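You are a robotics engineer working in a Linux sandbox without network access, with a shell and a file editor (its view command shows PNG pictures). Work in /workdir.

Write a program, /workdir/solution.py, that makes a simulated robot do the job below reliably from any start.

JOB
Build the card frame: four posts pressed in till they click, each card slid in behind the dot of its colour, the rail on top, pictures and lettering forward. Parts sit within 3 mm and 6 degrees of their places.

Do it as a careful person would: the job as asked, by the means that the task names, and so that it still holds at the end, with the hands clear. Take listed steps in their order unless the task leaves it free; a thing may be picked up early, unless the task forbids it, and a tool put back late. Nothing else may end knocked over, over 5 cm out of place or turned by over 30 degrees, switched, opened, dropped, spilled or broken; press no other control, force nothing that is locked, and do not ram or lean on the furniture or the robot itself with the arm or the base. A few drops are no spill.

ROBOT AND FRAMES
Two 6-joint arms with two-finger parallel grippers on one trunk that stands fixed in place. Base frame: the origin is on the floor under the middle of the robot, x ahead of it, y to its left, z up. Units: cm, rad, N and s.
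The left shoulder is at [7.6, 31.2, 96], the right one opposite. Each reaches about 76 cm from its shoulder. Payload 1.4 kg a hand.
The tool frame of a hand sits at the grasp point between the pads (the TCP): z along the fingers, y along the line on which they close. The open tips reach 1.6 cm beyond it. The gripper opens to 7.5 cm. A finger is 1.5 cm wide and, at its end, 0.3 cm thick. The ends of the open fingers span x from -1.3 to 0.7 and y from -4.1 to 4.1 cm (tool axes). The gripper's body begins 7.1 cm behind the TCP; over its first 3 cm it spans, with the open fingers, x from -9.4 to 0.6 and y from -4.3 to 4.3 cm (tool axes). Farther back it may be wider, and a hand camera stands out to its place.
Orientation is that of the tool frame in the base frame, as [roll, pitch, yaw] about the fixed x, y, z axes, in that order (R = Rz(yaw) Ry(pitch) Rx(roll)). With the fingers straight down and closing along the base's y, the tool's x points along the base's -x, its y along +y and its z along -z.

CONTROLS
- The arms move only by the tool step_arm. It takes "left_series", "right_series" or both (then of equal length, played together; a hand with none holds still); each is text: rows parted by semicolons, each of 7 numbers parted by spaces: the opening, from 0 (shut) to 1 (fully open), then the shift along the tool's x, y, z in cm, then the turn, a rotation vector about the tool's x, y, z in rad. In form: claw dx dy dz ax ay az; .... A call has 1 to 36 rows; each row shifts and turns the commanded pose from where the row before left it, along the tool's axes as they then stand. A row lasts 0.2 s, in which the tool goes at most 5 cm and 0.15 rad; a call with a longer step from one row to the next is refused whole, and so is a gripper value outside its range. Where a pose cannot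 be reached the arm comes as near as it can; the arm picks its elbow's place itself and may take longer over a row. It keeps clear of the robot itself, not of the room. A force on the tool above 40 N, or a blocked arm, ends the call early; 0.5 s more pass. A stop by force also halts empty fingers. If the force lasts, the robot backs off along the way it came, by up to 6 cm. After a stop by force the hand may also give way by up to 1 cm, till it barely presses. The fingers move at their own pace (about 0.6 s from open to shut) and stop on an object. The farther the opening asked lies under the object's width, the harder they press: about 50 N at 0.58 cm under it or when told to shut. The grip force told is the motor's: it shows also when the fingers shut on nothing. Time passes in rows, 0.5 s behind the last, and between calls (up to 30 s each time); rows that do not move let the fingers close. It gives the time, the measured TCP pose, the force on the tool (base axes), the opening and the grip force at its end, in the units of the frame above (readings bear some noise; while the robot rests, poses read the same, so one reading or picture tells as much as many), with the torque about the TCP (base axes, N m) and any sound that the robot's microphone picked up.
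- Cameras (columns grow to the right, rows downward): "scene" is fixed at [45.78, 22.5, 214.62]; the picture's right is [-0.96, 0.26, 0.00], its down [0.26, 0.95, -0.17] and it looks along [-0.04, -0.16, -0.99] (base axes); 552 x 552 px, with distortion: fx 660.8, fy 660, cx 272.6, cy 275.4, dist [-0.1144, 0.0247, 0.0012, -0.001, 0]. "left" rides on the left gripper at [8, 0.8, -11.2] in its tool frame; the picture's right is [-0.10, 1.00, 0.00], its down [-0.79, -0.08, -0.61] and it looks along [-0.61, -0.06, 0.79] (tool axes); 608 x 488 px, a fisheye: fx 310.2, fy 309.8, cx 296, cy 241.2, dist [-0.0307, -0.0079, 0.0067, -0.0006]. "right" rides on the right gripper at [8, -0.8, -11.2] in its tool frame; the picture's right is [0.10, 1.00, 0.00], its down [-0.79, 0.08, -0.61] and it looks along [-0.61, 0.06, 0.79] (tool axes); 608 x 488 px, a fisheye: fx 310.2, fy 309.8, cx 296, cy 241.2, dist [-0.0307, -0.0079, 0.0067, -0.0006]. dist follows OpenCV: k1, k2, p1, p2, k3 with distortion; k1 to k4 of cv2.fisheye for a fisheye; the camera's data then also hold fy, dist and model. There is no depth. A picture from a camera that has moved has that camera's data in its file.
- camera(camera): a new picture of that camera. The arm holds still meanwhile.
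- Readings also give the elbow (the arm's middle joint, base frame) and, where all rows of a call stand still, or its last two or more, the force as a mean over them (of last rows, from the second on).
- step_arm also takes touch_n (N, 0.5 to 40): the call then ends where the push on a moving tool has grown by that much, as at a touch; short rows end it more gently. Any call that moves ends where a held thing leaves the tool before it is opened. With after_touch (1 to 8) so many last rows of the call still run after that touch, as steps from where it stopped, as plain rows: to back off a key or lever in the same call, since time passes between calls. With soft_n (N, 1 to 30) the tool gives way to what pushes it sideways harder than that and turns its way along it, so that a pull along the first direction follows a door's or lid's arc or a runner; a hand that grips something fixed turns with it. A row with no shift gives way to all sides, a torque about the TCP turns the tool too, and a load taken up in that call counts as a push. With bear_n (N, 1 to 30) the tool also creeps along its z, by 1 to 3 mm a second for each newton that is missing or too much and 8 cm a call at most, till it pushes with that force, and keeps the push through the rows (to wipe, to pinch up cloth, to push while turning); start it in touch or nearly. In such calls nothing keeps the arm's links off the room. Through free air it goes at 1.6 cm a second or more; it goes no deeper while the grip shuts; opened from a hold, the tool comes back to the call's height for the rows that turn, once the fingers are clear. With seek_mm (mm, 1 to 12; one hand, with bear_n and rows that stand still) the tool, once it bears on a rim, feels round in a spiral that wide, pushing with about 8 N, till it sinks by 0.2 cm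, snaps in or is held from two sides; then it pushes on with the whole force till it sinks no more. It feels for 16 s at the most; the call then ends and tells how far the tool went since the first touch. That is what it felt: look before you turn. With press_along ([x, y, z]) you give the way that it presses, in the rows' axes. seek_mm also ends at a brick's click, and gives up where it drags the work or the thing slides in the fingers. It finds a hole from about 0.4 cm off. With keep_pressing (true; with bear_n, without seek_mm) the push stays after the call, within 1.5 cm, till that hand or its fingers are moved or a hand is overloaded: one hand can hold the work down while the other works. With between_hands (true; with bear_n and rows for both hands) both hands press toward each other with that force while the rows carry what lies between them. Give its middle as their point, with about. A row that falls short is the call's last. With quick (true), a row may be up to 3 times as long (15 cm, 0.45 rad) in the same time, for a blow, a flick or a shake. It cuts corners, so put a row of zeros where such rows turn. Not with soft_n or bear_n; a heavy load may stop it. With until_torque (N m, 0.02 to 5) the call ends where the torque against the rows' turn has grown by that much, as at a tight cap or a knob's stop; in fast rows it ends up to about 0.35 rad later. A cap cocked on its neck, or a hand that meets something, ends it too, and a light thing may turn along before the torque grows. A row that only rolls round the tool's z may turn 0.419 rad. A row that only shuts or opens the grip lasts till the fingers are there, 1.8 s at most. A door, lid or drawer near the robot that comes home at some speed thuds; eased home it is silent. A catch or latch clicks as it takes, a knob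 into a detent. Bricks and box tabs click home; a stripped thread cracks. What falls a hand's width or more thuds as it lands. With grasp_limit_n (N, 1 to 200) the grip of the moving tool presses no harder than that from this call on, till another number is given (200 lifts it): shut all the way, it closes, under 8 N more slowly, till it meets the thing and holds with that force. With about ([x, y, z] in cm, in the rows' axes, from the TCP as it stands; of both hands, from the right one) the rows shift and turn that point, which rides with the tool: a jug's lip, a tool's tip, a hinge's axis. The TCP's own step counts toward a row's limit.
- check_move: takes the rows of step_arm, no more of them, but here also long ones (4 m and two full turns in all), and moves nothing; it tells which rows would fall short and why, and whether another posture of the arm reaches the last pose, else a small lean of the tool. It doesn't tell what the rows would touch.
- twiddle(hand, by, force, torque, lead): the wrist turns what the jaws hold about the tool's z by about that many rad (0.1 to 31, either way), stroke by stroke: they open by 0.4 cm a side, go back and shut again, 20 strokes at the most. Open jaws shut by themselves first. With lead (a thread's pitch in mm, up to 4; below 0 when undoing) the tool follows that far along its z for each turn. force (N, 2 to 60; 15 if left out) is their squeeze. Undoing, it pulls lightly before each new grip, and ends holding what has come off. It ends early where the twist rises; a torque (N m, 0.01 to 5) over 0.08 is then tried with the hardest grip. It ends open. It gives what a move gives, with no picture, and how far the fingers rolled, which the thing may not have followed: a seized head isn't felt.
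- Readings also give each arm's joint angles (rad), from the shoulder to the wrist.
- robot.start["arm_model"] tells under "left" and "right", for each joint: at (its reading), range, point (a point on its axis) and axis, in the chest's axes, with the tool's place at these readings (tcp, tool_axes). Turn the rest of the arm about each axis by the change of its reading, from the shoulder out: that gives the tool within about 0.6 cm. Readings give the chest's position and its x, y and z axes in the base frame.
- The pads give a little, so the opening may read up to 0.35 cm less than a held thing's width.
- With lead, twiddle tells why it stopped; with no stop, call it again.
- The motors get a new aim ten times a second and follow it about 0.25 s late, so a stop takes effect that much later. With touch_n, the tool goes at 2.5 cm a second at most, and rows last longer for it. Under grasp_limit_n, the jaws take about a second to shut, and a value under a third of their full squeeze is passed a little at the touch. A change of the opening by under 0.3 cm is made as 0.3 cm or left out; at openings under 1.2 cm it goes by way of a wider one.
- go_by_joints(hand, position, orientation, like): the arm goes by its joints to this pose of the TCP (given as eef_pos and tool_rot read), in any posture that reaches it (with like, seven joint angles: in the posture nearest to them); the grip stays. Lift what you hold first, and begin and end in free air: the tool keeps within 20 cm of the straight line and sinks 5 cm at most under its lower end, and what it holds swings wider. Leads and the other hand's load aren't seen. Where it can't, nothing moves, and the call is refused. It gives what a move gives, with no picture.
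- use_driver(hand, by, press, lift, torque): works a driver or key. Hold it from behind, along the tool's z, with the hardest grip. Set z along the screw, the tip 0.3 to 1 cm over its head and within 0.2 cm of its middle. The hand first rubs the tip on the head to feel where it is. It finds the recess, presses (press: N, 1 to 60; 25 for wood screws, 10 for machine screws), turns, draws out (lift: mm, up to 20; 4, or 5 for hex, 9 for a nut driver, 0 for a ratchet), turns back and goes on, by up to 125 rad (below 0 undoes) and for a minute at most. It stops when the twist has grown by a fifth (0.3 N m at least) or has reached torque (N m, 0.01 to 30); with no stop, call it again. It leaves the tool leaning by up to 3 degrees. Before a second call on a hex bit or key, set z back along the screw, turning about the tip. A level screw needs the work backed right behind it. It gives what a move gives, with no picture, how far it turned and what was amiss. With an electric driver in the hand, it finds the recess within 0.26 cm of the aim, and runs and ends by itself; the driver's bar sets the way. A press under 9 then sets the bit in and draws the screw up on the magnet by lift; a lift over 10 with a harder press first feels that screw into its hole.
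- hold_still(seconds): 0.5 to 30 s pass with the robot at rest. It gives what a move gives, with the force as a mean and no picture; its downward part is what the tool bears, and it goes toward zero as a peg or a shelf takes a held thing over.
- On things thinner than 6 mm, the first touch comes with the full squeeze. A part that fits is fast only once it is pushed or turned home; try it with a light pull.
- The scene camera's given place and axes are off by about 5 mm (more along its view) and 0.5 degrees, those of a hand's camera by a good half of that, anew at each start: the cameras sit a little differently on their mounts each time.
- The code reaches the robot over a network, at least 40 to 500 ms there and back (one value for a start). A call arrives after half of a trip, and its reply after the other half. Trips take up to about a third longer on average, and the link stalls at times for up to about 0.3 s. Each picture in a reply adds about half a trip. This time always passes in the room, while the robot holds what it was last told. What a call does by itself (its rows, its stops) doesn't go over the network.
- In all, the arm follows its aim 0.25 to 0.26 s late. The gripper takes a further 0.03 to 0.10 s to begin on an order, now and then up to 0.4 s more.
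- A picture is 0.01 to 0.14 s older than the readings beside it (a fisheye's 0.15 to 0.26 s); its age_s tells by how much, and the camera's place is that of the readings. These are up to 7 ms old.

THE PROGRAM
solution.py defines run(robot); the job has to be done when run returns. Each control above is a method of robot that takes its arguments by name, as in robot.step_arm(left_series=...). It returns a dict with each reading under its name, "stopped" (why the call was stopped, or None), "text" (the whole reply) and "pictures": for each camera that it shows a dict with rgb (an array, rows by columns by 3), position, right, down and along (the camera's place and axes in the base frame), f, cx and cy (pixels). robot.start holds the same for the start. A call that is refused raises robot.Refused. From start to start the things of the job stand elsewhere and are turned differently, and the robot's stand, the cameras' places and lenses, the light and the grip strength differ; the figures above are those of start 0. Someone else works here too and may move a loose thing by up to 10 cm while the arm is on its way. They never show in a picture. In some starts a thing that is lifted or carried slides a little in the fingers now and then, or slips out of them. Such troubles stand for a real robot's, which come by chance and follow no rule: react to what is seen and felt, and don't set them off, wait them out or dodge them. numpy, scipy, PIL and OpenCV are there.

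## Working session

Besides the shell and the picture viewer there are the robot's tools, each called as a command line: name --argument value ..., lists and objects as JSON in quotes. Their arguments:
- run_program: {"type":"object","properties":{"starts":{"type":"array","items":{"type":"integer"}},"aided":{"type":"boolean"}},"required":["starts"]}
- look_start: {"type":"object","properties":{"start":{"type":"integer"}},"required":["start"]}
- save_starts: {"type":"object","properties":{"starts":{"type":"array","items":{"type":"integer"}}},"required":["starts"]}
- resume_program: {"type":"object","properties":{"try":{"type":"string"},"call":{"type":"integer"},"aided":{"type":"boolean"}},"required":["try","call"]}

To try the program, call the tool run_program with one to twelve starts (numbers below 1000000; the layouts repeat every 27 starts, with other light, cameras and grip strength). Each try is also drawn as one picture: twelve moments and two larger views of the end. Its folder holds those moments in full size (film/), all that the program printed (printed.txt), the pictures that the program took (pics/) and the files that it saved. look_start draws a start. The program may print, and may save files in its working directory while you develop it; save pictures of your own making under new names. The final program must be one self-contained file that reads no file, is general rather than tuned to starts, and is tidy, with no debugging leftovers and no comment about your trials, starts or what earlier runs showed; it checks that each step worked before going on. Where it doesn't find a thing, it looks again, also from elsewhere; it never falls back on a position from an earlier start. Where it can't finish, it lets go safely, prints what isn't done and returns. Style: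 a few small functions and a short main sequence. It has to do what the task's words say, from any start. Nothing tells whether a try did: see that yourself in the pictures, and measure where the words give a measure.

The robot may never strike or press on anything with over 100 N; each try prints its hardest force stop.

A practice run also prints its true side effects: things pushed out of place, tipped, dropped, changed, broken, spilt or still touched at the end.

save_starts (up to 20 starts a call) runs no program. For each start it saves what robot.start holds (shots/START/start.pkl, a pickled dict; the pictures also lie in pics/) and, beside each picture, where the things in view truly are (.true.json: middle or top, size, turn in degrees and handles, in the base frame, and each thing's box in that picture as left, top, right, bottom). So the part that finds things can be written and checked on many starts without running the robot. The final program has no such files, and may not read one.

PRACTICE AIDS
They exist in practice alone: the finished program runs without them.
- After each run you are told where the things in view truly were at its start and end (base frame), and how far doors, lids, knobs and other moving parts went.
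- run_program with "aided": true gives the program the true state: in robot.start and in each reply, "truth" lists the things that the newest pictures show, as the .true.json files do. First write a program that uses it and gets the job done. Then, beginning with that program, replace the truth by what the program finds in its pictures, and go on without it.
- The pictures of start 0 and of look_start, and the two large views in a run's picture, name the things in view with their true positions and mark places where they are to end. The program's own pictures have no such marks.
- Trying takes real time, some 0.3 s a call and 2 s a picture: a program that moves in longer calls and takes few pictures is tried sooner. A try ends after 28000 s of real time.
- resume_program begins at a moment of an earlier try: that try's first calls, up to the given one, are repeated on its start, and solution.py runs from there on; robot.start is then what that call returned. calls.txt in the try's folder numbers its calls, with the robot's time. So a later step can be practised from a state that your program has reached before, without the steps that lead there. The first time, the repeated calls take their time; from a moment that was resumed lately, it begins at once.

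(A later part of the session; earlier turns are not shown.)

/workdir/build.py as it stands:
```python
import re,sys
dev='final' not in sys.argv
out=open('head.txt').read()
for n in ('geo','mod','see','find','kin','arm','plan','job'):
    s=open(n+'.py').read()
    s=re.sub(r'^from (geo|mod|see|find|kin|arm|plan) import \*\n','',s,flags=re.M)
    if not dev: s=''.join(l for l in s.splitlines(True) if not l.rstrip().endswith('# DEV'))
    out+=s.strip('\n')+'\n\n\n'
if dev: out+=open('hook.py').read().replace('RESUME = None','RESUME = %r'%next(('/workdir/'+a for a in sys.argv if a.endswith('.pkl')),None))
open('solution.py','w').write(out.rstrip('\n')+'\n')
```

```bash
cd /workdir && python3 build.py final && python3 -c "import solution; print('ok')" && wc solution.py && grep -n "DEV\|open(\|pickle\|truth" solution.py; sed -n 1,200p solution.py
```

```text
ok
 1600 10452 79461 solution.py
"""Build the card frame: four posts pressed into the base, each card behind the dot of its colour, the rail on top.

The program keeps a model of the parts and fits its edges to the pictures; the same fits tell where the soft arms truly
are. Each part is taken by the arm and grip that suit its place best, and where a place is out of reach, the base or
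the card holder is first drawn nearer. While one hand threads a part in, the other looks on from the side. A step that
does not check out is a setback: the hands withdraw, all things are looked for again, and the job goes on from there.
"""
import collections
import itertools

import cv2
import numpy as np
from scipy.spatial import ConvexHull
from scipy.spatial.transform import Rotation

# ---------------------------------------------------------------- poses (cm, degrees)


def pose(at=(0, 0, 0), turn=(0, 0, 0)):
    """A 4x4 pose from a position and a rotation vector; many of them from arrays of these."""
    at, turn = np.broadcast_arrays(at, np.radians(turn))
    m = np.zeros(at.shape[:-1] + (4, 4))
    m[..., :3, :3] = Rotation.from_rotvec(turn.reshape(-1, 3).copy()).as_matrix().reshape(at.shape + (3,))
    m[..., :3, 3], m[..., 3, 3] = at, 1
    return m


def vector(m):
    """Position and rotation vector of a pose, in one array."""
    return np.r_[m[:3, 3], Rotation.from_matrix(m[:3, :3]).as_rotvec(degrees=True)]


def moved(m, points):
    """The points as one pose, or each of many poses, places them."""
    shift = m[:3, 3] if m.ndim == 2 else m[..., None, :3, 3]
    return np.asarray(points, float) @ np.swapaxes(m[..., :3, :3], -1, -2) + shift


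def twist(a, b):
    """The shift and turn, in the base frame's axes, that lead from pose a to pose b."""
    return np.r_[b[:3, 3] - a[:3, 3], vector(b @ inverse(a))[3:]]


def twisted(m, t):
    out = pose(turn=t[3:]) @ m
    out[..., :3, 3] = m[..., :3, 3] + t[:3]
    return out


def alike(a, b):
    """Whether two poses differ by less than about half a centimetre and ten degrees."""
    return norm(twist(a, b) / np.repeat((0.5, 10), 3)) < 1


def raised(m, height):
    return pose(np.multiply.outer(height, (0, 0, 1))) @ m


def unit(v):
    return v / (norm(v)[..., None] + 1e-12)


def norm(v):
    return np.linalg.norm(v, axis=-1)


def dot(a, b):
    return (a * b).sum(-1)


def product(*axes):
    return np.array(list(itertools.product(*axes)), float)


inverse = np.linalg.inv

# ---------------------------------------------------------------- shapes

DARK, WOOD, RED, GREEN, BLUE, BRASS, PAINT, GREY, HOLE, ANY = range(10)


class Solid:
    """A convex piece: its face planes, and points on its edges with the normals of the faces that meet there."""

    def __init__(self, corners, stuff, edged=True, rounding=0.0):
        self.corners, self.stuff, self.rounding = np.array(corners, float), stuff, rounding
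        self.planes = np.unique(ConvexHull(self.corners).equations.round(5) + 0.0, axis=0)
        on = abs(self.corners @ self.planes[:, :3].T + self.planes[:, 3]) < 1e-3
        edges = []
        for i, j in itertools.combinations(range(len(self.planes)) if edged else (), 2):
            ends = self.corners[on[:, i] & on[:, j]]
            if len(ends) == 2:
                count = int(7 * norm(ends[1] - ends[0]) ** 0.6)
                edges += [[p, self.planes[i, :3], self.planes[j, :3]] for p in np.linspace(*ends, count + 2)[1:-1]]
        self.edges = np.array(edges).reshape(-1, 3, 3)


def box(x, y, z, stuff, **options):
    return Solid(product(*[s if np.ndim(s) else (-s, s) for s in (x, y, z)]), stuff, **options)


class Mark:
    """A flat mark that faces up: points on its rim, each with the face's normal and the way out of the mark."""

    def __init__(self, at, size, stuff):
        self.at, self.stuff, self.rounding = np.array(at, float), stuff, 0.0
        if np.ndim(size):
            ways = [(np.array(w), np.array(w)[[1, 0, 2]]) for w in ((1, 0, 0), (-1, 0, 0), (0, 1, 0), (0, -1, 0))]
            rim = [((out + s * along) * (*size, 0), out) for out, along in ways for s in (-0.5, 0, 0.5)]
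        else:
            ways = [np.array([np.cos(a), np.sin(a), 0]) for a in np.arange(20) * np.pi / 10]
            rim = [(size * out, out) for out in ways]
        self.edges = np.array([[self.at + p, (0, 0, 1), out] for p, out in rim], float)


class Thing:
    """A rigid thing in a tree of things. `slack` tells how far its pose may be off, along and about its own axes."""

    def __init__(self, name, parent, local, slack, solids=(), marks=(), lies=((0, 0, 0),)):
        self.name, self.parent, self.local = name, parent, local
        self.slack, self.solids, self.marks = slack, list(solids), list(marks)
        self.lies, self.seats = pose(turn=lies), []     # how it can lie on the table, and what it may drop into
        corners = np.vstack([s.corners for s in solids] or [np.zeros(3)])
        self.low, self.high = corners.min(0), corners.max(0)
        self.middle, self.half = (self.low + self.high) / 2, (self.high - self.low) / 2

    @property
    def world(self):
        return self.local if self.parent is None else self.parent.world @ self.local

    @world.setter
    def world(self, m):
        self.local = m if self.parent is None else inverse(self.parent.world) @ m

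    def line(self):
        """This thing and all that carry it."""
        return [self] + (self.parent.line() if self.parent else [])

    def skin(self):
        """Points all over the box that holds the thing."""
        grid = product(*[np.linspace(a, b, int((b - a) / 1.6) + 2) for a, b in zip(self.low, self.high)])
        return grid[((grid == self.low) | (grid == self.high)).any(1)]

    def distance(self, points):
        """At least how far these points lie outside that box."""
        return (abs(moved(inverse(self.world), points) - self.middle) - self.half).max(-1)

    def depth(self, points):
        """How deep these points lie in the thing's solids."""
        local = moved(inverse(self.world), points)
        return -np.min([(local @ s.planes[:, :3].T + s.planes[:, 3]).max(-1) for s in self.solids], 0)


TABLE = 75.0
PITCH = 8.4
SOCKETS, BAYS = PITCH * np.array([-1.5, -0.5, 0.5, 1.5]), PITCH * np.array([-1, 0, 1])
POST_SEATS = [(x, y, 2.2) for y in (-5, 5) for x in (-2.8, 2.8)]
CARD_SEATS = [(1.2, -6, 1.0), (-1.2, 0, 1.0), (1.2, 6, 1.0)]
DECK, POST_HEIGHT, TENON, PIN, CARD_HEIGHT = 2.2, 10.4, 1.1, 1.2, 10.2

NOWHERE = pose((0, 0, 1000))
FIXED = (0, 0, 0, 0, 0, 0)
SEATED = (0.02, 0.02, 0.02, 0.3, 0.3, 0.5)
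HALF_TURN = pose(turn=(0, 0, 180))


def make_base():
    dots = [Mark((x, -2.2, DECK + 0.03), 0.8, PAINT) for x in BAYS]
    sockets = [Mark((x, 0, DECK), (0.43, 0.62), HOLE) for x in SOCKETS]
    return Thing("base", None, NOWHERE, FIXED, [box(15, 3.5, (0, DECK), DARK, rounding=0.17)], dots + sockets)


def make_rail():
    marks = [Mark((x, 0, 1.7), 0.3, HOLE) for x in SOCKETS]
    solids = [box(15, 1.2, (0, 1.7), DARK, rounding=0.05)]
    return Thing("rail", None, NOWHERE, FIXED, solids, marks, [(0, 0, 0), (90, 0, 0)])


def make_post(holder, seat):
    section = [(0.42, 0), (1, 0), (1, POST_HEIGHT), (0.68, POST_HEIGHT), (0.42, POST_HEIGHT - 0.8)]
    cheeks = [Solid([(x, side * y, z) for x in (-0.85, 0.85) for y, z in section], WOOD) for side in (-1, 1)]
    pin = box(0.25, 0.25, (POST_HEIGHT, POST_HEIGHT + PIN), BRASS, edged=False)
    rest = [box(0.4, 0.42, (0, POST_HEIGHT), WOOD, edged=False), box(0.35, 0.45, (-TENON, 0), WOOD, edged=False), pin]
    return Thing("post", holder, pose(seat), SEATED, cheeks + rest, lies=[(-90, 0, 0), (0, 90, 0)])


def make_card(holder, seat):
    solids = [box(3.7, 0.35, (0, CARD_HEIGHT), PAINT, rounding=0.06)]
    return Thing("card", holder, pose(seat), SEATED, solids, lies=[(90, 0, 0)])


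def make_holder(name, plate, seats, collar):
    """A plate (half length, half width, height) with a collar of that measure round each seat."""
    collars = [box((x - collar[0], x + collar[0]), (y - collar[1], y + collar[1]), (plate[2], collar[2]), WOOD)
               for x, y, _ in seats]
    return Thing(name, None, NOWHERE, FIXED, [box(*plate[:2], (0, plate[2]), WOOD, rounding=0.1)] + collars)


def make_finger(hand, side):
    tip = [(x, y, 1.6) for x in (0.65, -0.35) for y in (0, 0.3)]
```

run_program --starts '[500,501,502,503,504,505,506,507,508,509,510,511]'

```text
start 500: the program ran to its end; ended at 577 s after 334 calls; force stops 0; side effects: none; picture: runs/048_start500/film.png
truly, at the start (base frame, cm): frame base middle [52.5, 1.1, 76.1], turned -103.0 degrees; prize card middle [53.3, -27.3, 81.1], turned -87.0 degrees; prize card middle [47.2, -25.1, 81.1], turned -87.0 degrees; prize card middle [41.3, -27.8, 81.1], turned -87.0 degrees; frame rail middle [40.9, -0.1, 75.8], turned -87.0 degrees; grooved post middle [43.7, 33.5, 82.4], turned -109.0 degrees; grooved post middle [53.1, 30.2, 82.4], turned -109.0 degrees; grooved post middle [41.9, 28.2, 82.4], turned -109.0 degrees; grooved post middle [51.3, 24.9, 82.4], turned -109.0 degrees; card holder middle [47.3, -26.3, 76.3], turned -87.0 degrees; block battery middle [63.5, -13.5, 75.8], turned -90.0 degrees; post holder middle [47.5, 29.2, 76.1], turned -109.0 degrees; plastic drawer tag middle [62.0, -23.0, 75.3], turned -90.0 degrees; battery tester test button middle [67.7, -4.0, 77.8], slid to -0.0 (shut 0.0, open 0.3); tag printer clear button middle [67.4, -23.2, 78.8], slid to -0.0 (shut 0.0, open 0.3); plastic drawer tag middle [62.0, -31.0, 75.3],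 turned -90.0 degrees
truly, at the end (base frame, cm): frame base middle [41.5, -3.9, 76.1], turned -85.0 degrees; prize card middle [40.8, 4.4, 82.3], turned -85.0 degrees; prize card middle [41.5, -4.0, 82.3], turned -85.0 degrees; prize card middle [42.2, -12.3, 82.3], turned -85.0 degrees; frame rail middle [41.5, -3.9, 88.5], turned -85.0 degrees; grooved post middle [42.5, -16.5, 82.5], turned 95.0 degrees; grooved post middle [40.4, 8.6, 82.5], turned -85.0 degrees; grooved post middle [41.8, -8.1, 82.5], turned -85.0 degrees; grooved post middle [41.1, 0.3, 82.5], turned -85.0 degrees; card holder middle [46.6, -28.6, 76.3], turned -110.0 degrees; post holder middle [47.5, 29.2, 76.1], turned -109.0 degrees
truly, parts that move: battery tester test button slides from 0 (shut) to 3 (open) mm: -0 at the start, -0 to -0 on the way, -0 at the end; tag printer clear button slides from 0 (shut) to 3 (open) mm: -0 at the start, -0 to -0 on the way, -0 at the end; mixer cup turns from 0 (shut) to 360 (open) degrees: 0 at the start, 0 to 0 on the way, 0 at the end; heat press power switch turns from 0 (shut) to 50 (open) degrees: -0 at the start, -0 to -0 on the way, -0 at the end; paint mixer run button slides from 0 (shut) to 3 (open) mm: -0 at the start, -0 to -0 on the way, -0 at the end; tag printer print button slides from 0 (shut) to 3 (open) mm: -0 at the start, -0 to -0 on the way, -0 at the end; tag printer r button slides from 0 (shut) to 3 (open) mm: -0 at the start, -0 to -0 on the way, -0 at the end; tag printer m button slides from 0 (shut) to 3 (open) mm: -0 at the start, -0 to -0 on the way, -0 at the end

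start 501: the program ran to its end; ended at 640 s after 319 calls; force stops 0; side effects: none; picture: runs/048_start501/film.png
truly, at the start (base frame, cm): frame base middle [52.7, -3.9, 76.1], turned -80.0 degrees; prize card middle [52.9, -28.9, 81.1], turned -65.0 degrees; prize card middle [46.5, -29.3, 81.1], turned -65.0 degrees; prize card middle [42.0, -34.0, 81.1], turned -65.0 degrees; frame rail middle [39.8, -1.5, 75.8], turned -82.0 degrees; grooved post middle [42.0, 29.1, 82.4], turned -112.0 degrees; grooved post middle [51.3, 25.3, 82.4], turned -112.0 degrees; grooved post middle [39.9, 23.9, 82.4], turned -112.0 degrees; grooved post middle [49.1, 20.1, 82.4], turned -112.0 degrees; card holder middle [47.0, -30.4, 76.3], turned -65.0 degrees; post holder middle [45.6, 24.6, 76.1], turned -112.0 degrees; block battery middle [63.5, -18.5, 75.8], turned -90.0 degrees; plastic drawer tag middle [62.0, -28.0, 75.3], turned -90.0 degrees; battery tester test button middle [67.7, -9.0, 77.8], slid to -0.0 (shut 0.0, open 0.3); tag printer clear button middle [67.4, -28.2, 78.8], slid to -0.0 (shut 0.0, open 0.3); plastic drawer tag middle [62.0, -36.0, 75.3], turned -90.0 degrees
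truly, at the end (base frame, cm): frame base middle [39.2, -8.3, 76.1], turned -87.0 degrees; prize card middle [38.8, 0.1, 82.3], turned -87.0 degrees; prize card middle [39.3, -8.2, 82.3], turned -87.0 degrees; prize card middle [39.7, -16.7, 82.3], turned -86.0 degrees; frame rail middle [39.2, -8.2, 88.5], turned -87.0 degrees; grooved post middle [39.0, -4.1, 82.5], turned -87.0 degrees; grooved post middle [39.5, -12.5, 82.5], turned 93.0 degrees; grooved post middle [38.5, 4.3, 82.5], turned -87.0 degrees; grooved post middle [39.9, -20.9, 82.5], turned -87.0 degrees; card holder middle [44.6, -31.5, 76.3], turned -89.0 degrees; post holder middle [45.6, 24.6, 76.1], turned -112.0 degrees
truly, parts that move: battery tester test button slides from 0 (shut) to 3 (open) mm: -0 at the start, -0 to -0 on the way, -0 at the end; tag printer clear button slides from 0 (shut) to 3 (open) mm: -0 at the start, -0 to -0 on the way, -0 at the end; paint mixer run button slides from 0 (shut) to 3 (open) mm: -0 at the start, -0 to -0 on the way, -0 at the end; tag printer print button slides from 0 (shut) to 3 (open) mm: -0 at the start, -0 to -0 on the way, -0 at the end; tag printer r button slides from 0 (shut) to 3 (open) mm: -0 at the start, -0 to -0 on the way, -0 at the end; tag printer o button slides from 0 (shut) to 3 (open) mm: -0 at the start, -0 to -0 on the way, -0 at the end; tag printer s button slides from 0 (shut) to 3 (open) mm: -0 at the start, -0 to -0 on the way, -0 at the end; heat press power switch turns from 0 (shut) to 50 (open) degrees: -0 at the start, -0 to -0 on the way, -0 at the end

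start 502: the program ran to its end; ended at 533 s after 302 calls; force stops 0; side effects: none; picture: runs/048_start502/film.png
truly, at the start (base frame, cm): frame base middle [51.9, 2.5, 76.1], turned 104.0 degrees; prize card middle [55.8, -26.4, 81.1], turned -86.0 degrees; prize card middle [49.7, -24.4, 81.1], turned -86.0 degrees; prize card middle [43.8, -27.2, 81.1], turned -86.0 degrees; frame rail middle [38.6, -0.7, 75.8], turned -83.0 degrees; grooved post middle [43.4, 30.0, 82.4], turned -72.0 degrees; grooved post middle [52.8, 33.1, 82.4], turned -72.0 degrees; grooved post middle [45.1, 24.7, 82.4], turned -72.0 degrees; grooved post middle [54.6, 27.8, 82.4], turned -72.0 degrees; card holder middle [49.7, -25.6, 76.3], turned -86.0 degrees; post holder middle [49.0, 28.9, 76.1], turned -72.0 degrees; quarter coin middle [64.3, -43.4, 75.5], turned 4.0 degrees; plastic drawer tag middle [62.0, -31.0, 75.3], turned -90.0 degrees; quarter coin middle [64.3, -47.0, 75.5], turned -174.0 degrees; nickel coin middle [64.3, -50.6, 75.5], turned -3.0 degrees; tag printer print button middle [67.4, -34.8, 78.8], slid to -0.0 (shut 0.0, open 0.3)
truly, at the end (base frame, cm): frame base middle [38.1, -1.8, 76.1], turned 88.0 degrees; prize card middle [37.8, -10.1, 82.3], turned 88.0 degrees; prize card middle [38.1, -1.7, 82.3], turned 88.0 degrees; prize card middle [38.4, 6.6, 82.3], turned 88.0 degrees; frame rail middle [38.1, -1.8, 88.5], turned 88.0 degrees; grooved post middle [38.5, 10.8, 82.5], turned -92.0 degrees; grooved post middle [37.9, -5.9, 82.5], turned -92.0 degrees; grooved post middle [38.2, 2.4, 82.5], turned -92.0 degrees; grooved post middle [37.7, -14.3, 82.5], turned -92.0 degrees; card holder middle [47.3, -26.0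, 76.3], turned -63.0 degrees; post holder middle [49.0, 28.9, 76.1], turned -72.0 degrees
truly, parts that move: tag printer print button slides from 0 (shut) to 3 (open) mm: -0 at the start, -0 to -0 on the way, -0 at the end; tag printer clear button slides from 0 (shut) to 3 (open) mm: -0 at the start, -0 to -0 on the way, -0 at the end; battery tester test button slides from 0 (shut) to 3 (open) mm: -0 at the start, -0 to -0 on the way, -0 at the end; mixer cup turns from 0 (shut) to 360 (open) degrees: 0 at the start, 0 to 0 on the way, 0 at the end; paint mixer run button slides from 0 (shut) to 3 (open) mm: -0 at the start, -0 to -0 on the way, -0 at the end; card scanner scan button slides from 0 (shut) to 3 (open) mm: -0 at the start, -0 to -0 on the way, -0 at the end; tag printer r button slides from 0 (shut) to 3 (open) mm: -0 at the start, -0 to -0 on the way, -0 at the end; tag printer s button slides from 0 (shut) to 3 (open) mm: -0 at the start, -0 to -0 on the way, -0 at the end

start 503: the program ran to its end; ended at 481 s after 310 calls; force stops 0; side effects: none; picture: runs/048_start503/film.png
truly, at the start (base frame, cm): frame base middle [49.3, -9.8, 76.1], turned -90.0 degrees; prize card middle [48.0, -34.5, 81.1], turned -88.0 degrees; prize card middle [42.0, -32.3, 81.1], turned -88.0 degrees; prize card middle [36.0, -34.9, 81.1], turned -88.0 degrees; frame rail middle [37.9, -3.3, 75.8], turned -78.0 degrees; grooved post middle [32.9, 22.2, 82.4], turned -89.0 degrees; grooved post middle [42.9, 22.4, 82.4], turned -89.0 degrees; grooved post middle [33.0, 16.6, 82.4], turned -89.0 degrees; grooved post middle [43.0, 16.8, 82.4], turned -89.0 degrees; post holder middle [38.0, 19.5, 76.1], turned -89.0 degrees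; card holder middle [42.0, -33.5, 76.3], turned -88.0 degrees; block battery middle [58.5, -23.5, 75.8], turned -90.0 degrees; cased trading card middle [61.0, 12.5, 75.3], turned -90.0 degrees; colored pencil middle [64.0, 1.4, 83.3], turned 0.0 degrees; battery tester test button middle [62.7, -14.0, 77.8], slid to -0.0 (shut 0.0, open 0.3); cased trading card middle [61.0, 21.0, 75.3], turned -91.0 degrees
truly, at the end (base frame, cm): frame base middle [32.8, -2.4, 76.1], turned -91.0 degrees; prize card middle [33.0, 5.9, 82.3], turned -91.0 degrees; prize card middle [32.8, -2.5, 82.3], turned -91.0 degrees; prize card middle [32.6, -10.9, 82.3], turned -91.0 degrees; frame rail middle [32.9, -2.4, 88.5], turned -91.0 degrees; grooved post middle [32.6, -15.0, 82.5], turned -92.0 degrees; grooved post middle [32.9, 1.8, 82.5], turned -91.0 degrees; grooved post middle [32.7, -6.6, 82.5], turned -91.0 degrees; grooved post middle [33.1, 10.2, 82.5], turned -91.0 degrees; card holder middle [42.0, -33.5, 76.3], turned -88.0 degrees; post holder middle [37.9, 19.5, 76.1], turned -89.0 degrees; plastic drawer tag middle [57.0, -41.0, 75.3], turned -90.0 degrees; quarter coin middle [59.3, -53.4, 75.5], turned 4.0 degrees; plastic drawer tag middle [57.0, -33.0, 75.3], turned -90.0 degrees; tag printer print button middle [62.4, -44.8, 78.8], slid to -0.0 (shut 0.0, open 0.3); quarter coin middle [59.3, -57.0, 75.5], turned -174.0 degrees
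truly, parts that move: battery tester test button slides from 0 (shut) to 3 (open) mm: -0 at the start, -0 to -0 on the way, -0 at the end; tag printer clear button slides from 0 (shut) to 3 (open) mm: -0 at the start, -0 to -0 on the way, -0 at the end; tag printer print button slides from 0 (shut) to 3 (open) mm: -0 at the start, -0 to -0 on the way, -0 at the end; paint mixer run button slides from 0 (shut) to 3 (open) mm: -0 at the start, -0 to -0 on the way, -0 at the end; heat press power switch turns from 0 (shut) to 50 (open) degrees: -0 at the start, -0 to -0 on the way, -0 at the end; tag printer m button slides from 0 (shut) to 3 (open) mm: -0 at the start, -0 to -0 on the way, -0 at the end; tag printer o button slides from 0 (shut) to 3 (open) mm: -0 at the start, -0 to -0 on the way, -0 at the end; tag printer r button slides from 0 (shut) to 3 (open) mm: -0 at the start, -0 to -0 on the way, -0 at the end
Setback: the rail is not where it was

start 504: the program ran to its end; ended at 519 s after 303 calls; force stops 0; side effects: none; picture: runs/048_start504/film.png
truly, at the start (base frame, cm): frame base middle [44.9, 0.8, 76.1], turned -96.0 degrees; prize card middle [50.7, -27.4, 81.1], turned -94.0 degrees; prize card middle [44.9, -24.7, 81.1], turned -94.0 degrees; prize card middle [38.7, -26.7, 81.1], turned -94.0 degrees; frame rail middle [35.0, -0.5, 75.8], turned -88.0 degrees; grooved post middle [40.0, 29.4, 82.4], turned -81.0 degrees; grooved post middle [49.9, 31.0, 82.4], turned -81.0 degrees; grooved post middle [40.9, 23.9, 82.4], turned -81.0 degrees; grooved post middle [50.8, 25.5, 82.4], turned -81.0 degrees; card holder middle [44.8, -25.9, 76.3], turned -94.0 degrees; block battery middle [58.5, -13.5,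 75.8], turned -90.0 degrees; plastic drawer tag middle [57.0, -23.0, 75.3], turned -90.0 degrees; post holder middle [45.4, 27.5, 76.1], turned -81.0 degrees; battery tester test button middle [62.7, -4.0, 77.8], slid to -0.0 (shut 0.0, open 0.3); tag printer clear button middle [62.4, -23.2, 78.8], slid to -0.0 (shut 0.0, open 0.3); block battery middle [63.5, -13.5, 75.8], turned -90.0 degrees
truly, at the end (base frame, cm): frame base middle [36.3, -2.2, 76.1], turned -95.0 degrees; prize card middle [37.0, 6.1, 82.3], turned -95.0 degrees; prize card middle [36.2, -2.1, 82.3], turned -95.0 degrees; prize card middle [35.5, -10.6, 82.3], turned -95.0 degrees; frame rail middle [36.3, -2.1, 88.5], turned -95.0 degrees; grooved post middle [36.6, 2.0, 82.5], turned -95.0 degrees; grooved post middle [35.9, -6.3, 82.5], turned -95.0 degrees; grooved post middle [37.4, 10.4, 82.5], turned -95.0 degrees; grooved post middle [35.1, -14.7, 82.5], turned -95.0 degrees; card holder middle [44.8, -25.9, 76.3], turned -94.0 degrees; post holder middle [45.4, 27.5, 76.1], turned -81.0 degrees; quarter coin middle [59.3, -47.0, 75.5], turned -174.0 degrees; quarter coin middle [59.3, -43.4, 75.5], turned 4.0 degrees; nickel coin middle [59.3, -50.6, 75.5], turned -3.0 degrees; plastic drawer tag middle [57.0, -31.0, 75.3], turned -90.0 degrees; coin dish middle [61.5, -47.0, 75.7], turned -90.0 degrees
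truly, parts that move: battery tester test button slides from 0 (shut) to 3 (open) mm: -0 at the start, -0 to -0 on the way, -0 at the end; tag printer clear button slides from 0 (shut) to 3 (open) mm: -0 at the start, -0 to -0 on the way, -0 at the end; card scanner scan button slides from 0 (shut) to 3 (open) mm: -0 at the start, -0 to -0 on the way, -0 at the end; tag printer m button slides from 0 (shut) to 3 (open) mm: -0 at the start, -0 to -0 on the way, -0 at the end; paint mixer battery cover turns from 0 (shut) to 110 (open) degrees: -0 at the start, -0 to -0 on the way, -0 at the end; mixer cup turns from 0 (shut) to 360 (open) degrees: 0 at the start, 0 to 0 on the way, 0 at the end; heat press power switch turns from 0 (shut) to 50 (open) degrees: -0 at the start, -0 to -0 on the way, -0 at the end; tag printer print button slides from 0 (shut) to 3 (open) mm: -0 at the start, -0 to -0 on the way, -0 at the end

start 505: the program ran to its end; ended at 536 s after 330 calls; force stops 0; side effects: none; picture: runs/048_start505/film.png
truly, at the start (base frame, cm): frame base middle [51.3, -4.3, 76.1], turned -91.0 degrees; prize card middle [54.6, -31.4, 81.1], turned -89.0 degrees; prize card middle [48.5, -29.1, 81.1], turned -89.0 degrees; prize card middle [42.6, -31.6, 81.1], turned -89.0 degrees; frame rail middle [43.4, 0.5, 75.8], turned -96.0 degrees; grooved post middle [44.8, 28.2, 82.4], turned -92.0 degrees; grooved post middle [54.8, 27.9, 82.4], turned -92.0 degrees; grooved post middle [44.7, 22.6, 82.4], turned -92.0 degrees; grooved post middle [54.6, 22.3, 82.4], turned -92.0 degrees; card holder middle [48.6, -30.3, 76.3], turned -89.0 degrees; post holder middle [49.7, 25.3, 76.1], turned -92.0 degrees; block battery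 middle [63.5, -18.5, 75.8], turned -90.0 degrees; battery tester test button middle [67.7, -9.0, 77.8], slid to -0.0 (shut 0.0, open 0.3); plastic drawer tag middle [62.0, -28.0, 75.3], turned -90.0 degrees; colored pencil middle [69.0, 6.4, 83.3], turned 0.0 degrees; block battery middle [68.5, -18.5, 75.8], turned -90.0 degrees
truly, at the end (base frame, cm): frame base middle [42.3, -5.2, 76.1], turned -90.0 degrees; prize card middle [42.3, 3.1, 82.3], turned -90.0 degrees; prize card middle [42.3, -5.2, 82.3], turned -90.0 degrees; prize card middle [42.3, -13.5, 82.3], turned -90.0 degrees; frame rail middle [42.2, -5.2, 88.5], turned -90.0 degrees; grooved post middle [42.3, -9.4, 82.5], turned -90.0 degrees; grooved post middle [42.3, -17.8, 82.5], turned -90.0 degrees; grooved post middle [42.3, 7.4, 82.5], turned -90.0 degrees; grooved post middle [42.3, -1.0, 82.5], turned -90.0 degrees; card holder middle [48.0, -29.7, 76.3], turned -101.0 degrees; post holder middle [49.7, 25.2, 76.1], turned -92.0 degrees
truly, parts that move: battery tester test button slides from 0 (shut) to 3 (open) mm: -0 at the start, -0 to -0 on the way, -0 at the end; tag printer clear button slides from 0 (shut) to 3 (open) mm: -0 at the start, -0 to -0 on the way, -0 at the end; paint mixer run button slides from 0 (shut) to 3 (open) mm: -0 at the start, -0 to -0 on the way, -0 at the end; mixer cup turns from 0 (shut) to 360 (open) degrees: 0 at the start, 0 to 0 on the way, 0 at the end; card scanner scan button slides from 0 (shut) to 3 (open) mm: -0 at the start, -0 to -0 on the way, -0 at the end; tag printer print button slides from 0 (shut) to 3 (open) mm: -0 at the start, -0 to -0 on the way, -0 at the end; tag printer r button slides from 0 (shut) to 3 (open) mm: -0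 at the start, -0 to -0 on the way, -0 at the end; tag printer o button slides from 0 (shut) to 3 (open) mm: -0 at the start, -0 to -0 on the way, -0 at the end

start 506: the program ran to its end; ended at 551 s after 271 calls; force stops 0; side effects: none; picture: runs/048_start506/film.png
truly, at the start (base frame, cm): frame base middle [47.3, -8.9, 76.1], turned 73.0 degrees; prize card middle [48.4, -33.3, 81.1], turned -74.0 degrees; prize card middle [42.0, -32.6, 81.1], turned -74.0 degrees; prize card middle [36.8, -36.5, 81.1], turned -74.0 degrees; frame rail middle [34.1, -7.3, 75.8], turned -93.0 degrees; grooved post middle [34.3, 17.8, 82.4], turned -77.0 degrees; grooved post middle [44.1, 20.0, 82.4], turned -77.0 degrees; grooved post middle [35.6, 12.3, 82.4], turned -77.0 degrees; grooved post middle [45.3, 14.6, 82.4], turned -77.0 degrees; post holder middle [39.8, 16.2, 76.1], turned -77.0 degrees; card holder middle [42.3, -33.8, 76.3], turned -74.0 degrees; colored pencil middle [64.0, 1.4, 83.3], turned 0.0 degrees; cased trading card middle [61.0, 12.5, 75.3], turned -90.0 degrees; cased trading card middle [61.0, 21.0, 75.3], turned -91.0 degrees; colored pencil middle [66.5, -2.9, 83.3], turned 0.0 degrees; colored pencil middle [69.0, 1.5, 83.3], turned 0.0 degrees
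truly, at the end (base frame, cm): frame base middle [42.9, -9.1, 76.1], turned 95.0 degrees; prize card middle [43.7, -17.4, 82.3], turned 96.0 degrees; prize card middle [43.0, -9.1, 82.3], turned 96.0 degrees; prize card middle [42.1, -0.8, 82.3], turned 96.0 degrees; frame rail middle [42.9, -9.2, 88.5], turned 95.0 degrees; grooved post middle [41.7, 3.4, 82.5], turned -84.0 degrees; grooved post middle [42.5, -5.0, 82.5], turned -85.0 degrees; grooved post middle [43.3, -13.3, 82.5], turned -84.0 degrees; grooved post middle [44.1, -21.7, 82.5], turned -84.0 degrees; card holder middle [42.3, -33.8, 76.3], turned -74.0 degrees; plastic drawer tag middle [57.0, -41.0, 75.3], turned -90.0 degrees; post holder middle [39.8, 16.2, 76.1], turned -77.0 degrees; plastic drawer tag middle [57.0, -33.0, 75.3], turned -90.0 degrees; quarter coin middle [59.3, -53.4, 75.5], turned 4.0 degrees; tag printer print button middle [62.4, -44.8, 78.8], slid to -0.0 (shut 0.0, open 0.3); quarter coin middle [59.3, -57.0, 75.5], turned -174.0 degrees
truly, parts that move: battery tester test button slides from 0 (shut) to 3 (open) mm: -0 at the start, -0 to -0 on the way, -0 at the end; tag printer clear button slides from 0 (shut) to 3 (open) mm: -0 at the start, -0 to -0 on the way, -0 at the end; tag printer print button slides from 0 (shut) to 3 (open) mm: -0 at the start, -0 to -0 on the way, -0 at the end; tag printer m button slides from 0 (shut) to 3 (open) mm: -0 at the start, -0 to -0 on the way, -0 at the end; tag printer o button slides from 0 (shut) to 3 (open) mm: -0 at the start, -0 to -0 on the way, -0 at the end; tag printer r button slides from 0 (shut) to 3 (open) mm: -0 at the start, -0 to -0 on the way, -0 at the end

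start 507: the program ran to its end; ended at 379 s after 242 calls; force stops 0; side effects: none; picture: runs/048_start507/film.png
truly, at the start (base frame, cm): frame base middle [40.9, -13.8, 76.1], turned -94.0 degrees; prize card middle [45.2, -41.0, 81.1], turned -103.0 degrees; prize card middle [39.9, -37.3, 81.1], turned -103.0 degrees; prize card middle [33.5, -38.3, 81.1], turned -103.0 degrees; frame rail middle [29.7, -12.8, 75.8], turned -95.0 degrees; grooved post middle [30.7, 16.9, 82.4], turned -88.0 degrees; grooved post middle [40.6, 17.2, 82.4], turned -88.0 degrees; grooved post middle [30.8, 11.3, 82.4], turned -88.0 degrees; grooved post middle [40.8, 11.6, 82.4], turned -88.0 degrees; post holder middle [35.7, 14.3, 76.1], turned -88.0 degrees; card holder middle [39.7, -38.5, 76.3], turned -103.0 degrees; block battery middle [53.5, -28.5, 75.8], turned -90.0 degrees; battery tester test button middle [57.7, -19.0, 77.8], slid to -0.0 (shut 0.0, open 0.3); plastic drawer tag middle [52.0, -38.0, 75.3], turned -90.0 degrees; block battery middle [58.5, -28.5, 75.8], turned -90.0 degrees; tag printer clear button middle [57.4, -38.2, 78.8], slid to -0.0 (shut 0.0, open 0.3)
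truly, at the end (base frame, cm): frame base middle [40.9, -13.8, 76.1], turned -95.0 degrees; prize card middle [41.5, -5.4, 82.3], turned -95.0 degrees; prize card middle [40.9, -13.7, 82.3], turned -95.0 degrees; prize card middle [40.2, -22.1, 82.3], turned -95.0 degrees; frame rail middle [40.9, -13.8, 88.5], turned -95.0 degrees; grooved post middle [40.5, -17.9, 82.5], turned -94.0 degrees; grooved post middle [39.9, -26.3, 82.5], turned -94.0 degrees; grooved post middle [41.2, -9.6, 82.5], turned -95.0 degrees; grooved post middle [41.9, -1.2, 82.5], turned -94.0 degrees; card holder middle [39.7, -38.5, 76.3], turned -103.0 degrees; plastic drawer tag middle [52.0, -46.0, 75.3], turned -90.0 degrees; plastic drawer tag middle [52.0, -38.0, 75.3], turned -90.0 degrees; tag printer print button middle [57.4, -49.8, 78.8], slid to -0.0 (shut 0.0, open 0.3); tag printer clear button middle [57.4, -38.2, 78.8], slid to -0.0 (shut 0.0, open 0.3); quarter coin middle [54.3, -58.4, 75.5], turned 4.0 degrees; transfer coaster middle [56.5, 43.0, 76.0], turned -3.0 degrees
truly, parts that move: battery tester test button slides from 0 (shut) to 3 (open) mm: -0 at the start, -0 to -0 on the way, -0 at the end; tag printer clear button slides from 0 (shut) to 3 (open) mm: -0 at the start, -0 to -0 on the way, -0 at the end; tag printer m button slides from 0 (shut) to 3 (open) mm: -0 at the start, -0 to -0 on the way, -0 at the end; tag printer print button slides from 0 (shut) to 3 (open) mm: -0 at the start, -0 to -0 on the way, -0 at the end; tag printer o button slides from 0 (shut) to 3 (open) mm: -0 at the start, -0 to -0 on the way, -0 at the end; tag printer r button slides from 0 (shut) to 3 (open) mm: -0 at the start, -0 to -0 on the way, -0 at the end

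start 508: the program ran to its end; ended at 552 s after 309 calls; force stops 0; side effects: none; picture: runs/048_start508/film.png
truly, at the start (base frame, cm): frame base middle [49.0, -2.7, 76.1], turned -92.0 degrees; prize card middle [49.7, -32.1, 81.1], turned -83.0 degrees; prize card middle [43.4, -30.5, 81.1], turned -83.0 degrees; prize card middle [37.7, -33.6, 81.1], turned -83.0 degrees; frame rail middle [36.1, 0.0, 75.8], turned -95.0 degrees; grooved post middle [33.1, 26.2, 82.4], turned -91.0 degrees; grooved post middle [43.1, 26.0, 82.4], turned -91.0 degrees; grooved post middle [33.0, 20.6, 82.4], turned -91.0 degrees; grooved post middle [43.0, 20.4, 82.4], turned -91.0 degrees; card holder middle [43.6, -31.7, 76.3], turned -83.0 degrees; post holder middle [38.0, 23.3, 76.1], turned -91.0 degrees; block battery middle [58.5, -18.5, 75.8], turned -90.0 degrees; plastic drawer tag middle [57.0, -28.0, 75.3], turned -90.0 degrees; battery tester test button middle [62.7, -9.0, 77.8], slid to -0.0 (shut 0.0, open 0.3); tag printer clear button middle [62.4, -28.2, 78.8], slid to -0.0 (shut 0.0, open 0.3); block battery middle [63.5, -18.5, 75.8], turned -90.0 degrees
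truly, at the end (base frame, cm): frame base middle [32.7, 2.1, 76.1], turned -91.0 degrees; prize card middle [32.8, 10.5, 82.3], turned -91.0 degrees; prize card middle [32.8, 2.2, 82.3], turned -91.0 degrees; prize card middle [32.6, -6.2, 82.3], turned -91.0 degrees; frame rail middle [32.8, 2.1, 88.5], turned -91.0 degrees; grooved post middle [32.6, -10.5, 82.5], turned -91.0 degrees; grooved post middle [32.9, 14.7, 82.5], turned 89.0 degrees; grooved post middle [32.7, -2.1, 82.5], turned -91.0 degrees; grooved post middle [32.8, 6.3, 82.5], turned -91.0 degrees; card holder middle [43.6, -31.7, 76.3], turned -83.0 degrees; post holder middle [38.0, 23.3, 76.1], turned -91.0 degrees; plastic drawer tag middle [57.0, -36.0, 75.3], turned -90.0 degrees; quarter coin middle [59.3, -48.4, 75.5], turned 4.0 degrees; quarter coin middle [59.3, -52.0, 75.5], turned -174.0 degrees
truly, parts that move: battery tester test button slides from 0 (shut) to 3 (open) mm: -0 at the start, -0 to -0 on the way, -0 at the end; tag printer clear button slides from 0 (shut) to 3 (open) mm: -0 at the start, -0 to -0 on the way, -0 at the end; paint mixer run button slides from 0 (shut) to 3 (open) mm: -0 at the start, -0 to -0 on the way, -0 at the end; mixer cup turns from 0 (shut) to 360 (open) degrees: 0 at the start, 0 to 0 on the way, 0 at the end; tag printer print button slides from 0 (shut) to 3 (open) mm: -0 at the start, -0 to -0 on the way, -0 at the end; tag printer o button slides from 0 (shut) to 3 (open) mm: -0 at the start, -0 to -0 on the way, -0 at the end; tag printer r button slides from 0 (shut) to 3 (open) mm: -0 at the start, -0 to -0 on the way, -0 at the end; tag printer s button slides from 0 (shut) to 3 (open) mm: -0 at the start, -0 to -0 on the way, -0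 at the end

start 509: the program ran to its end; ended at 592 s after 351 calls; force stops 0; side effects: none; picture: runs/048_start509/film.png
truly, at the start (base frame, cm): frame base middle [58.9, 1.7, 76.1], turned -102.0 degrees; prize card middle [57.5, -26.3, 81.1], turned -93.0 degrees; prize card middle [51.6, -23.5, 81.1], turned -93.0 degrees; prize card middle [45.5, -25.6, 81.1], turned -93.0 degrees; frame rail middle [47.3, 4.9, 75.8], turned -97.0 degrees; grooved post middle [44.4, 29.6, 82.4], turned -86.0 degrees; grooved post middle [54.3, 30.3, 82.4], turned -86.0 degrees; grooved post middle [44.8, 24.0, 82.4], turned -86.0 degrees; grooved post middle [54.7, 24.8, 82.4], turned -86.0 degrees; card holder middle [51.6, -24.7, 76.3], turned -93.0 degrees; post holder middle [49.6, 27.2, 76.1], turned -86.0 degrees; block battery middle [68.5, -13.5, 75.8], turned -90.0 degrees; plastic drawer tag middle [67.0, -23.0, 75.3], turned -90.0 degrees
truly, at the end (base frame, cm): frame base middle [45.2, -0.8, 76.1], turned -93.0 degrees; prize card middle [45.6, 7.6, 82.3], turned -93.0 degrees; prize card middle [45.1, -0.9, 82.3], turned -93.0 degrees; prize card middle [44.7, -9.2, 82.3], turned -93.0 degrees; frame rail middle [45.2, -0.8, 88.5], turned -93.0 degrees; grooved post middle [45.9, 11.8, 82.5], turned 87.0 degrees; grooved post middle [44.5, -13.4, 82.5], turned -93.0 degrees; grooved post middle [45.4, 3.4, 82.5], turned -93.0 degrees; grooved post middle [44.9, -5.0, 82.5], turned -94.0 degrees; card holder middle [49.6, -25.6, 76.3], turned -106.0 degrees; post holder middle [49.5, 27.2, 76.1], turned -86.0 degrees
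truly, parts that move: battery tester test button slides from 0 (shut) to 3 (open) mm: -0 at the start, -0 to -0 on the way, -0 at the end; paint mixer run button slides from 0 (shut) to 3 (open) mm: -0 at the start, -0 to -0 on the way, -0 at the end; tag printer clear button slides from 0 (shut) to 3 (open) mm: -0 at the start, -0 to -0 on the way, -0 at the end; tag printer print button slides from 0 (shut) to 3 (open) mm: -0 at the start, -0 to -0 on the way, -0 at the end; tag printer r button slides from 0 (shut) to 3 (open) mm: -0 at the start, -0 to -0 on the way, -0 at the end; tag printer o button slides from 0 (shut) to 3 (open) mm: -0 at the start, -0 to -0 on the way, -0 at the end; tag printer s button slides from 0 (shut) to 3 (open) mm: -0 at the start, -0 to -0 on the way, -0 at the end; tag printer m button slides from 0 (shut) to 3 (open) mm: -0 at the start, -0 to -0 on the way, -0 at the end

start 510: the program ran to its end; ended at 523 s after 271 calls; force stops 0; side effects: none; picture: runs/048_start510/film.png
truly, at the start (base frame, cm): frame base middle [42.9, -13.5, 76.1], turned -102.0 degrees; prize card middle [45.9, -40.6, 81.1], turned -93.0 degrees; prize card middle [40.0, -37.9, 81.1], turned -93.0 degrees; prize card middle [33.9, -40.0, 81.1], turned -93.0 degrees; frame rail middle [30.0, -9.4, 75.8], turned -81.0 degrees; grooved post middle [33.8, 15.6, 82.4], turned -84.0 degrees; grooved post middle [43.7, 16.7, 82.4], turned -84.0 degrees; grooved post middle [34.4, 10.1, 82.4], turned -84.0 degrees; grooved post middle [44.3, 11.1, 82.4], turned -84.0 degrees; card holder middle [40.0, -39.1, 76.3], turned -93.0 degrees; block battery middle [53.5, -28.5, 75.8], turned -90.0 degrees; transfer coaster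 middle [56.5, 43.0, 76.0], turned -3.0 degrees; transfer coaster middle [56.5, 43.0, 75.3], turned 3.0 degrees; battery tester test button middle [57.7, -19.0, 77.8], slid to -0.0 (shut 0.0, open 0.3); plastic drawer tag middle [52.0, -38.0, 75.3], turned -90.0 degrees; tag printer clear button middle [57.4, -38.2, 78.8], slid to -0.0 (shut 0.0, open 0.3)
truly, at the end (base frame, cm): frame base middle [42.9, -13.5, 76.1], turned -102.0 degrees; prize card middle [44.6, -5.4, 82.3], turned -102.0 degrees; prize card middle [42.9, -13.5, 82.3], turned -102.0 degrees; prize card middle [41.1, -21.8, 82.3], turned -102.0 degrees; frame rail middle [42.9, -13.6, 88.5], turned -102.0 degrees; grooved post middle [42.0, -17.6, 82.5], turned -101.0 degrees; grooved post middle [40.3, -25.9, 82.5], turned -102.0 degrees; grooved post middle [43.8, -9.4, 82.5], turned -102.0 degrees; grooved post middle [45.5, -1.2, 82.5], turned -102.0 degrees; card holder middle [40.0, -39.1, 76.3], turned -93.0 degrees; plastic drawer tag middle [52.0, -46.0, 75.3], turned -90.0 degrees; plastic drawer tag middle [52.0, -38.0, 75.3], turned -90.0 degrees; tag printer print button middle [57.4, -49.8, 78.8], slid to -0.0 (shut 0.0, open 0.3); tag printer clear button middle [57.4, -38.2, 78.8], slid to -0.0 (shut 0.0, open 0.3); quarter coin middle [54.3, -58.4, 75.5], turned 4.0 degrees; transfer coaster middle [56.5, 43.0, 76.0], turned -3.0 degrees
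truly, parts that move: battery tester test button slides from 0 (shut) to 3 (open) mm: -0 at the start, -0 to -0 on the way, -0 at the end; tag printer clear button slides from 0 (shut) to 3 (open) mm: -0 at the start, -0 to -0 on the way, -0 at the end; tag printer print button slides from 0 (shut) to 3 (open) mm: -0 at the start, -0 to -0 on the way, -0 at the end; tag printer s button slides from 0 (shut) to 3 (open) mm: -0 at the start, -0 to -0 on the way, -0 at the end; card scanner scan button slides from 0 (shut) to 3 (open) mm: -0 at the start, -0 to -0 on the way, -0 at the end; tag printer m button slides from 0 (shut) to 3 (open) mm: -0 at the start, -0 to -0 on the way, -0 at the end; tag printer o button slides from 0 (shut) to 3 (open) mm: -0 at the start, -0 to -0 on the way, -0 at the end; tag printer r button slides from 0 (shut) to 3 (open) mm: -0 at the start, -0 to -0 on the way, -0 at the end
Setback: the right arm was stopped (out of reach)

start 511: the program ran to its end; ended at 553 s after 286 calls; force stops 0; side effects: none; picture: runs/048_start511/film.png
truly, at the start (base frame, cm): frame base middle [52.3, -1.4, 76.1], turned 104.0 degrees; prize card middle [51.7, -31.5, 81.1], turned -79.0 degrees; prize card middle [45.3, -30.3, 81.1], turned -79.0 degrees; prize card middle [39.9, -33.8, 81.1], turned -79.0 degrees; frame rail middle [39.5, -1.8, 75.8], turned -99.0 degrees; grooved post middle [42.7, 25.8, 82.4], turned -100.0 degrees; grooved post middle [52.6, 24.0, 82.4], turned -100.0 degrees; grooved post middle [41.8, 20.3, 82.4], turned -100.0 degrees; grooved post middle [51.6, 18.5, 82.4], turned -100.0 degrees; card holder middle [45.6, -31.5, 76.3], turned -79.0 degrees; block battery middle [63.5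, -18.5, 75.8], turned -90.0 degrees; post holder middle [47.2, 22.1, 76.1], turned -100.0 degrees; battery tester test button middle [67.7, -9.0, 77.8], slid to -0.0 (shut 0.0, open 0.3); plastic drawer tag middle [62.0, -28.0, 75.3], turned -90.0 degrees; colored pencil middle [69.0, 6.4, 83.3], turned 0.0 degrees; block battery middle [68.5, -18.5, 75.8], turned -90.0 degrees
truly, at the end (base frame, cm): frame base middle [38.8, -1.2, 76.1], turned 89.0 degrees; prize card middle [38.7, -9.6, 82.3], turned 89.0 degrees; prize card middle [38.8, -1.1, 82.3], turned 89.0 degrees; prize card middle [38.9, 7.2, 82.3], turned 89.0 degrees; frame rail middle [38.8, -1.2, 88.5], turned 89.0 degrees; grooved post middle [38.9, 3.0, 82.5], turned 89.0 degrees; grooved post middle [38.7, -5.4, 82.5], turned -91.0 degrees; grooved post middle [39.0, 11.4, 82.5], turned 89.0 degrees; grooved post middle [38.6, -13.8, 82.5], turned -91.0 degrees; card holder middle [45.6, -31.5, 76.3], turned -79.0 degrees; post holder middle [47.2, 22.2, 76.1], turned -100.0 degrees
truly, parts that move: battery tester test button slides from 0 (shut) to 3 (open) mm: -0 at the start, -0 to -0 on the way, -0 at the end; tag printer clear button slides from 0 (shut) to 3 (open) mm: -0 at the start, -0 to -0 on the way, -0 at the end; paint mixer run button slides from 0 (shut) to 3 (open) mm: -0 at the start, -0 to -0 on the way, -0 at the end; tag printer print button slides from 0 (shut) to 3 (open) mm: -0 at the start, -0 to -0 on the way, -0 at the end; tag printer r button slides from 0 (shut) to 3 (open) mm: -0 at the start, -0 to -0 on the way, -0 at the end; tag printer o button slides from 0 (shut) to 3 (open) mm: -0 at the start, -0 to -0 on the way, -0 at the end
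```

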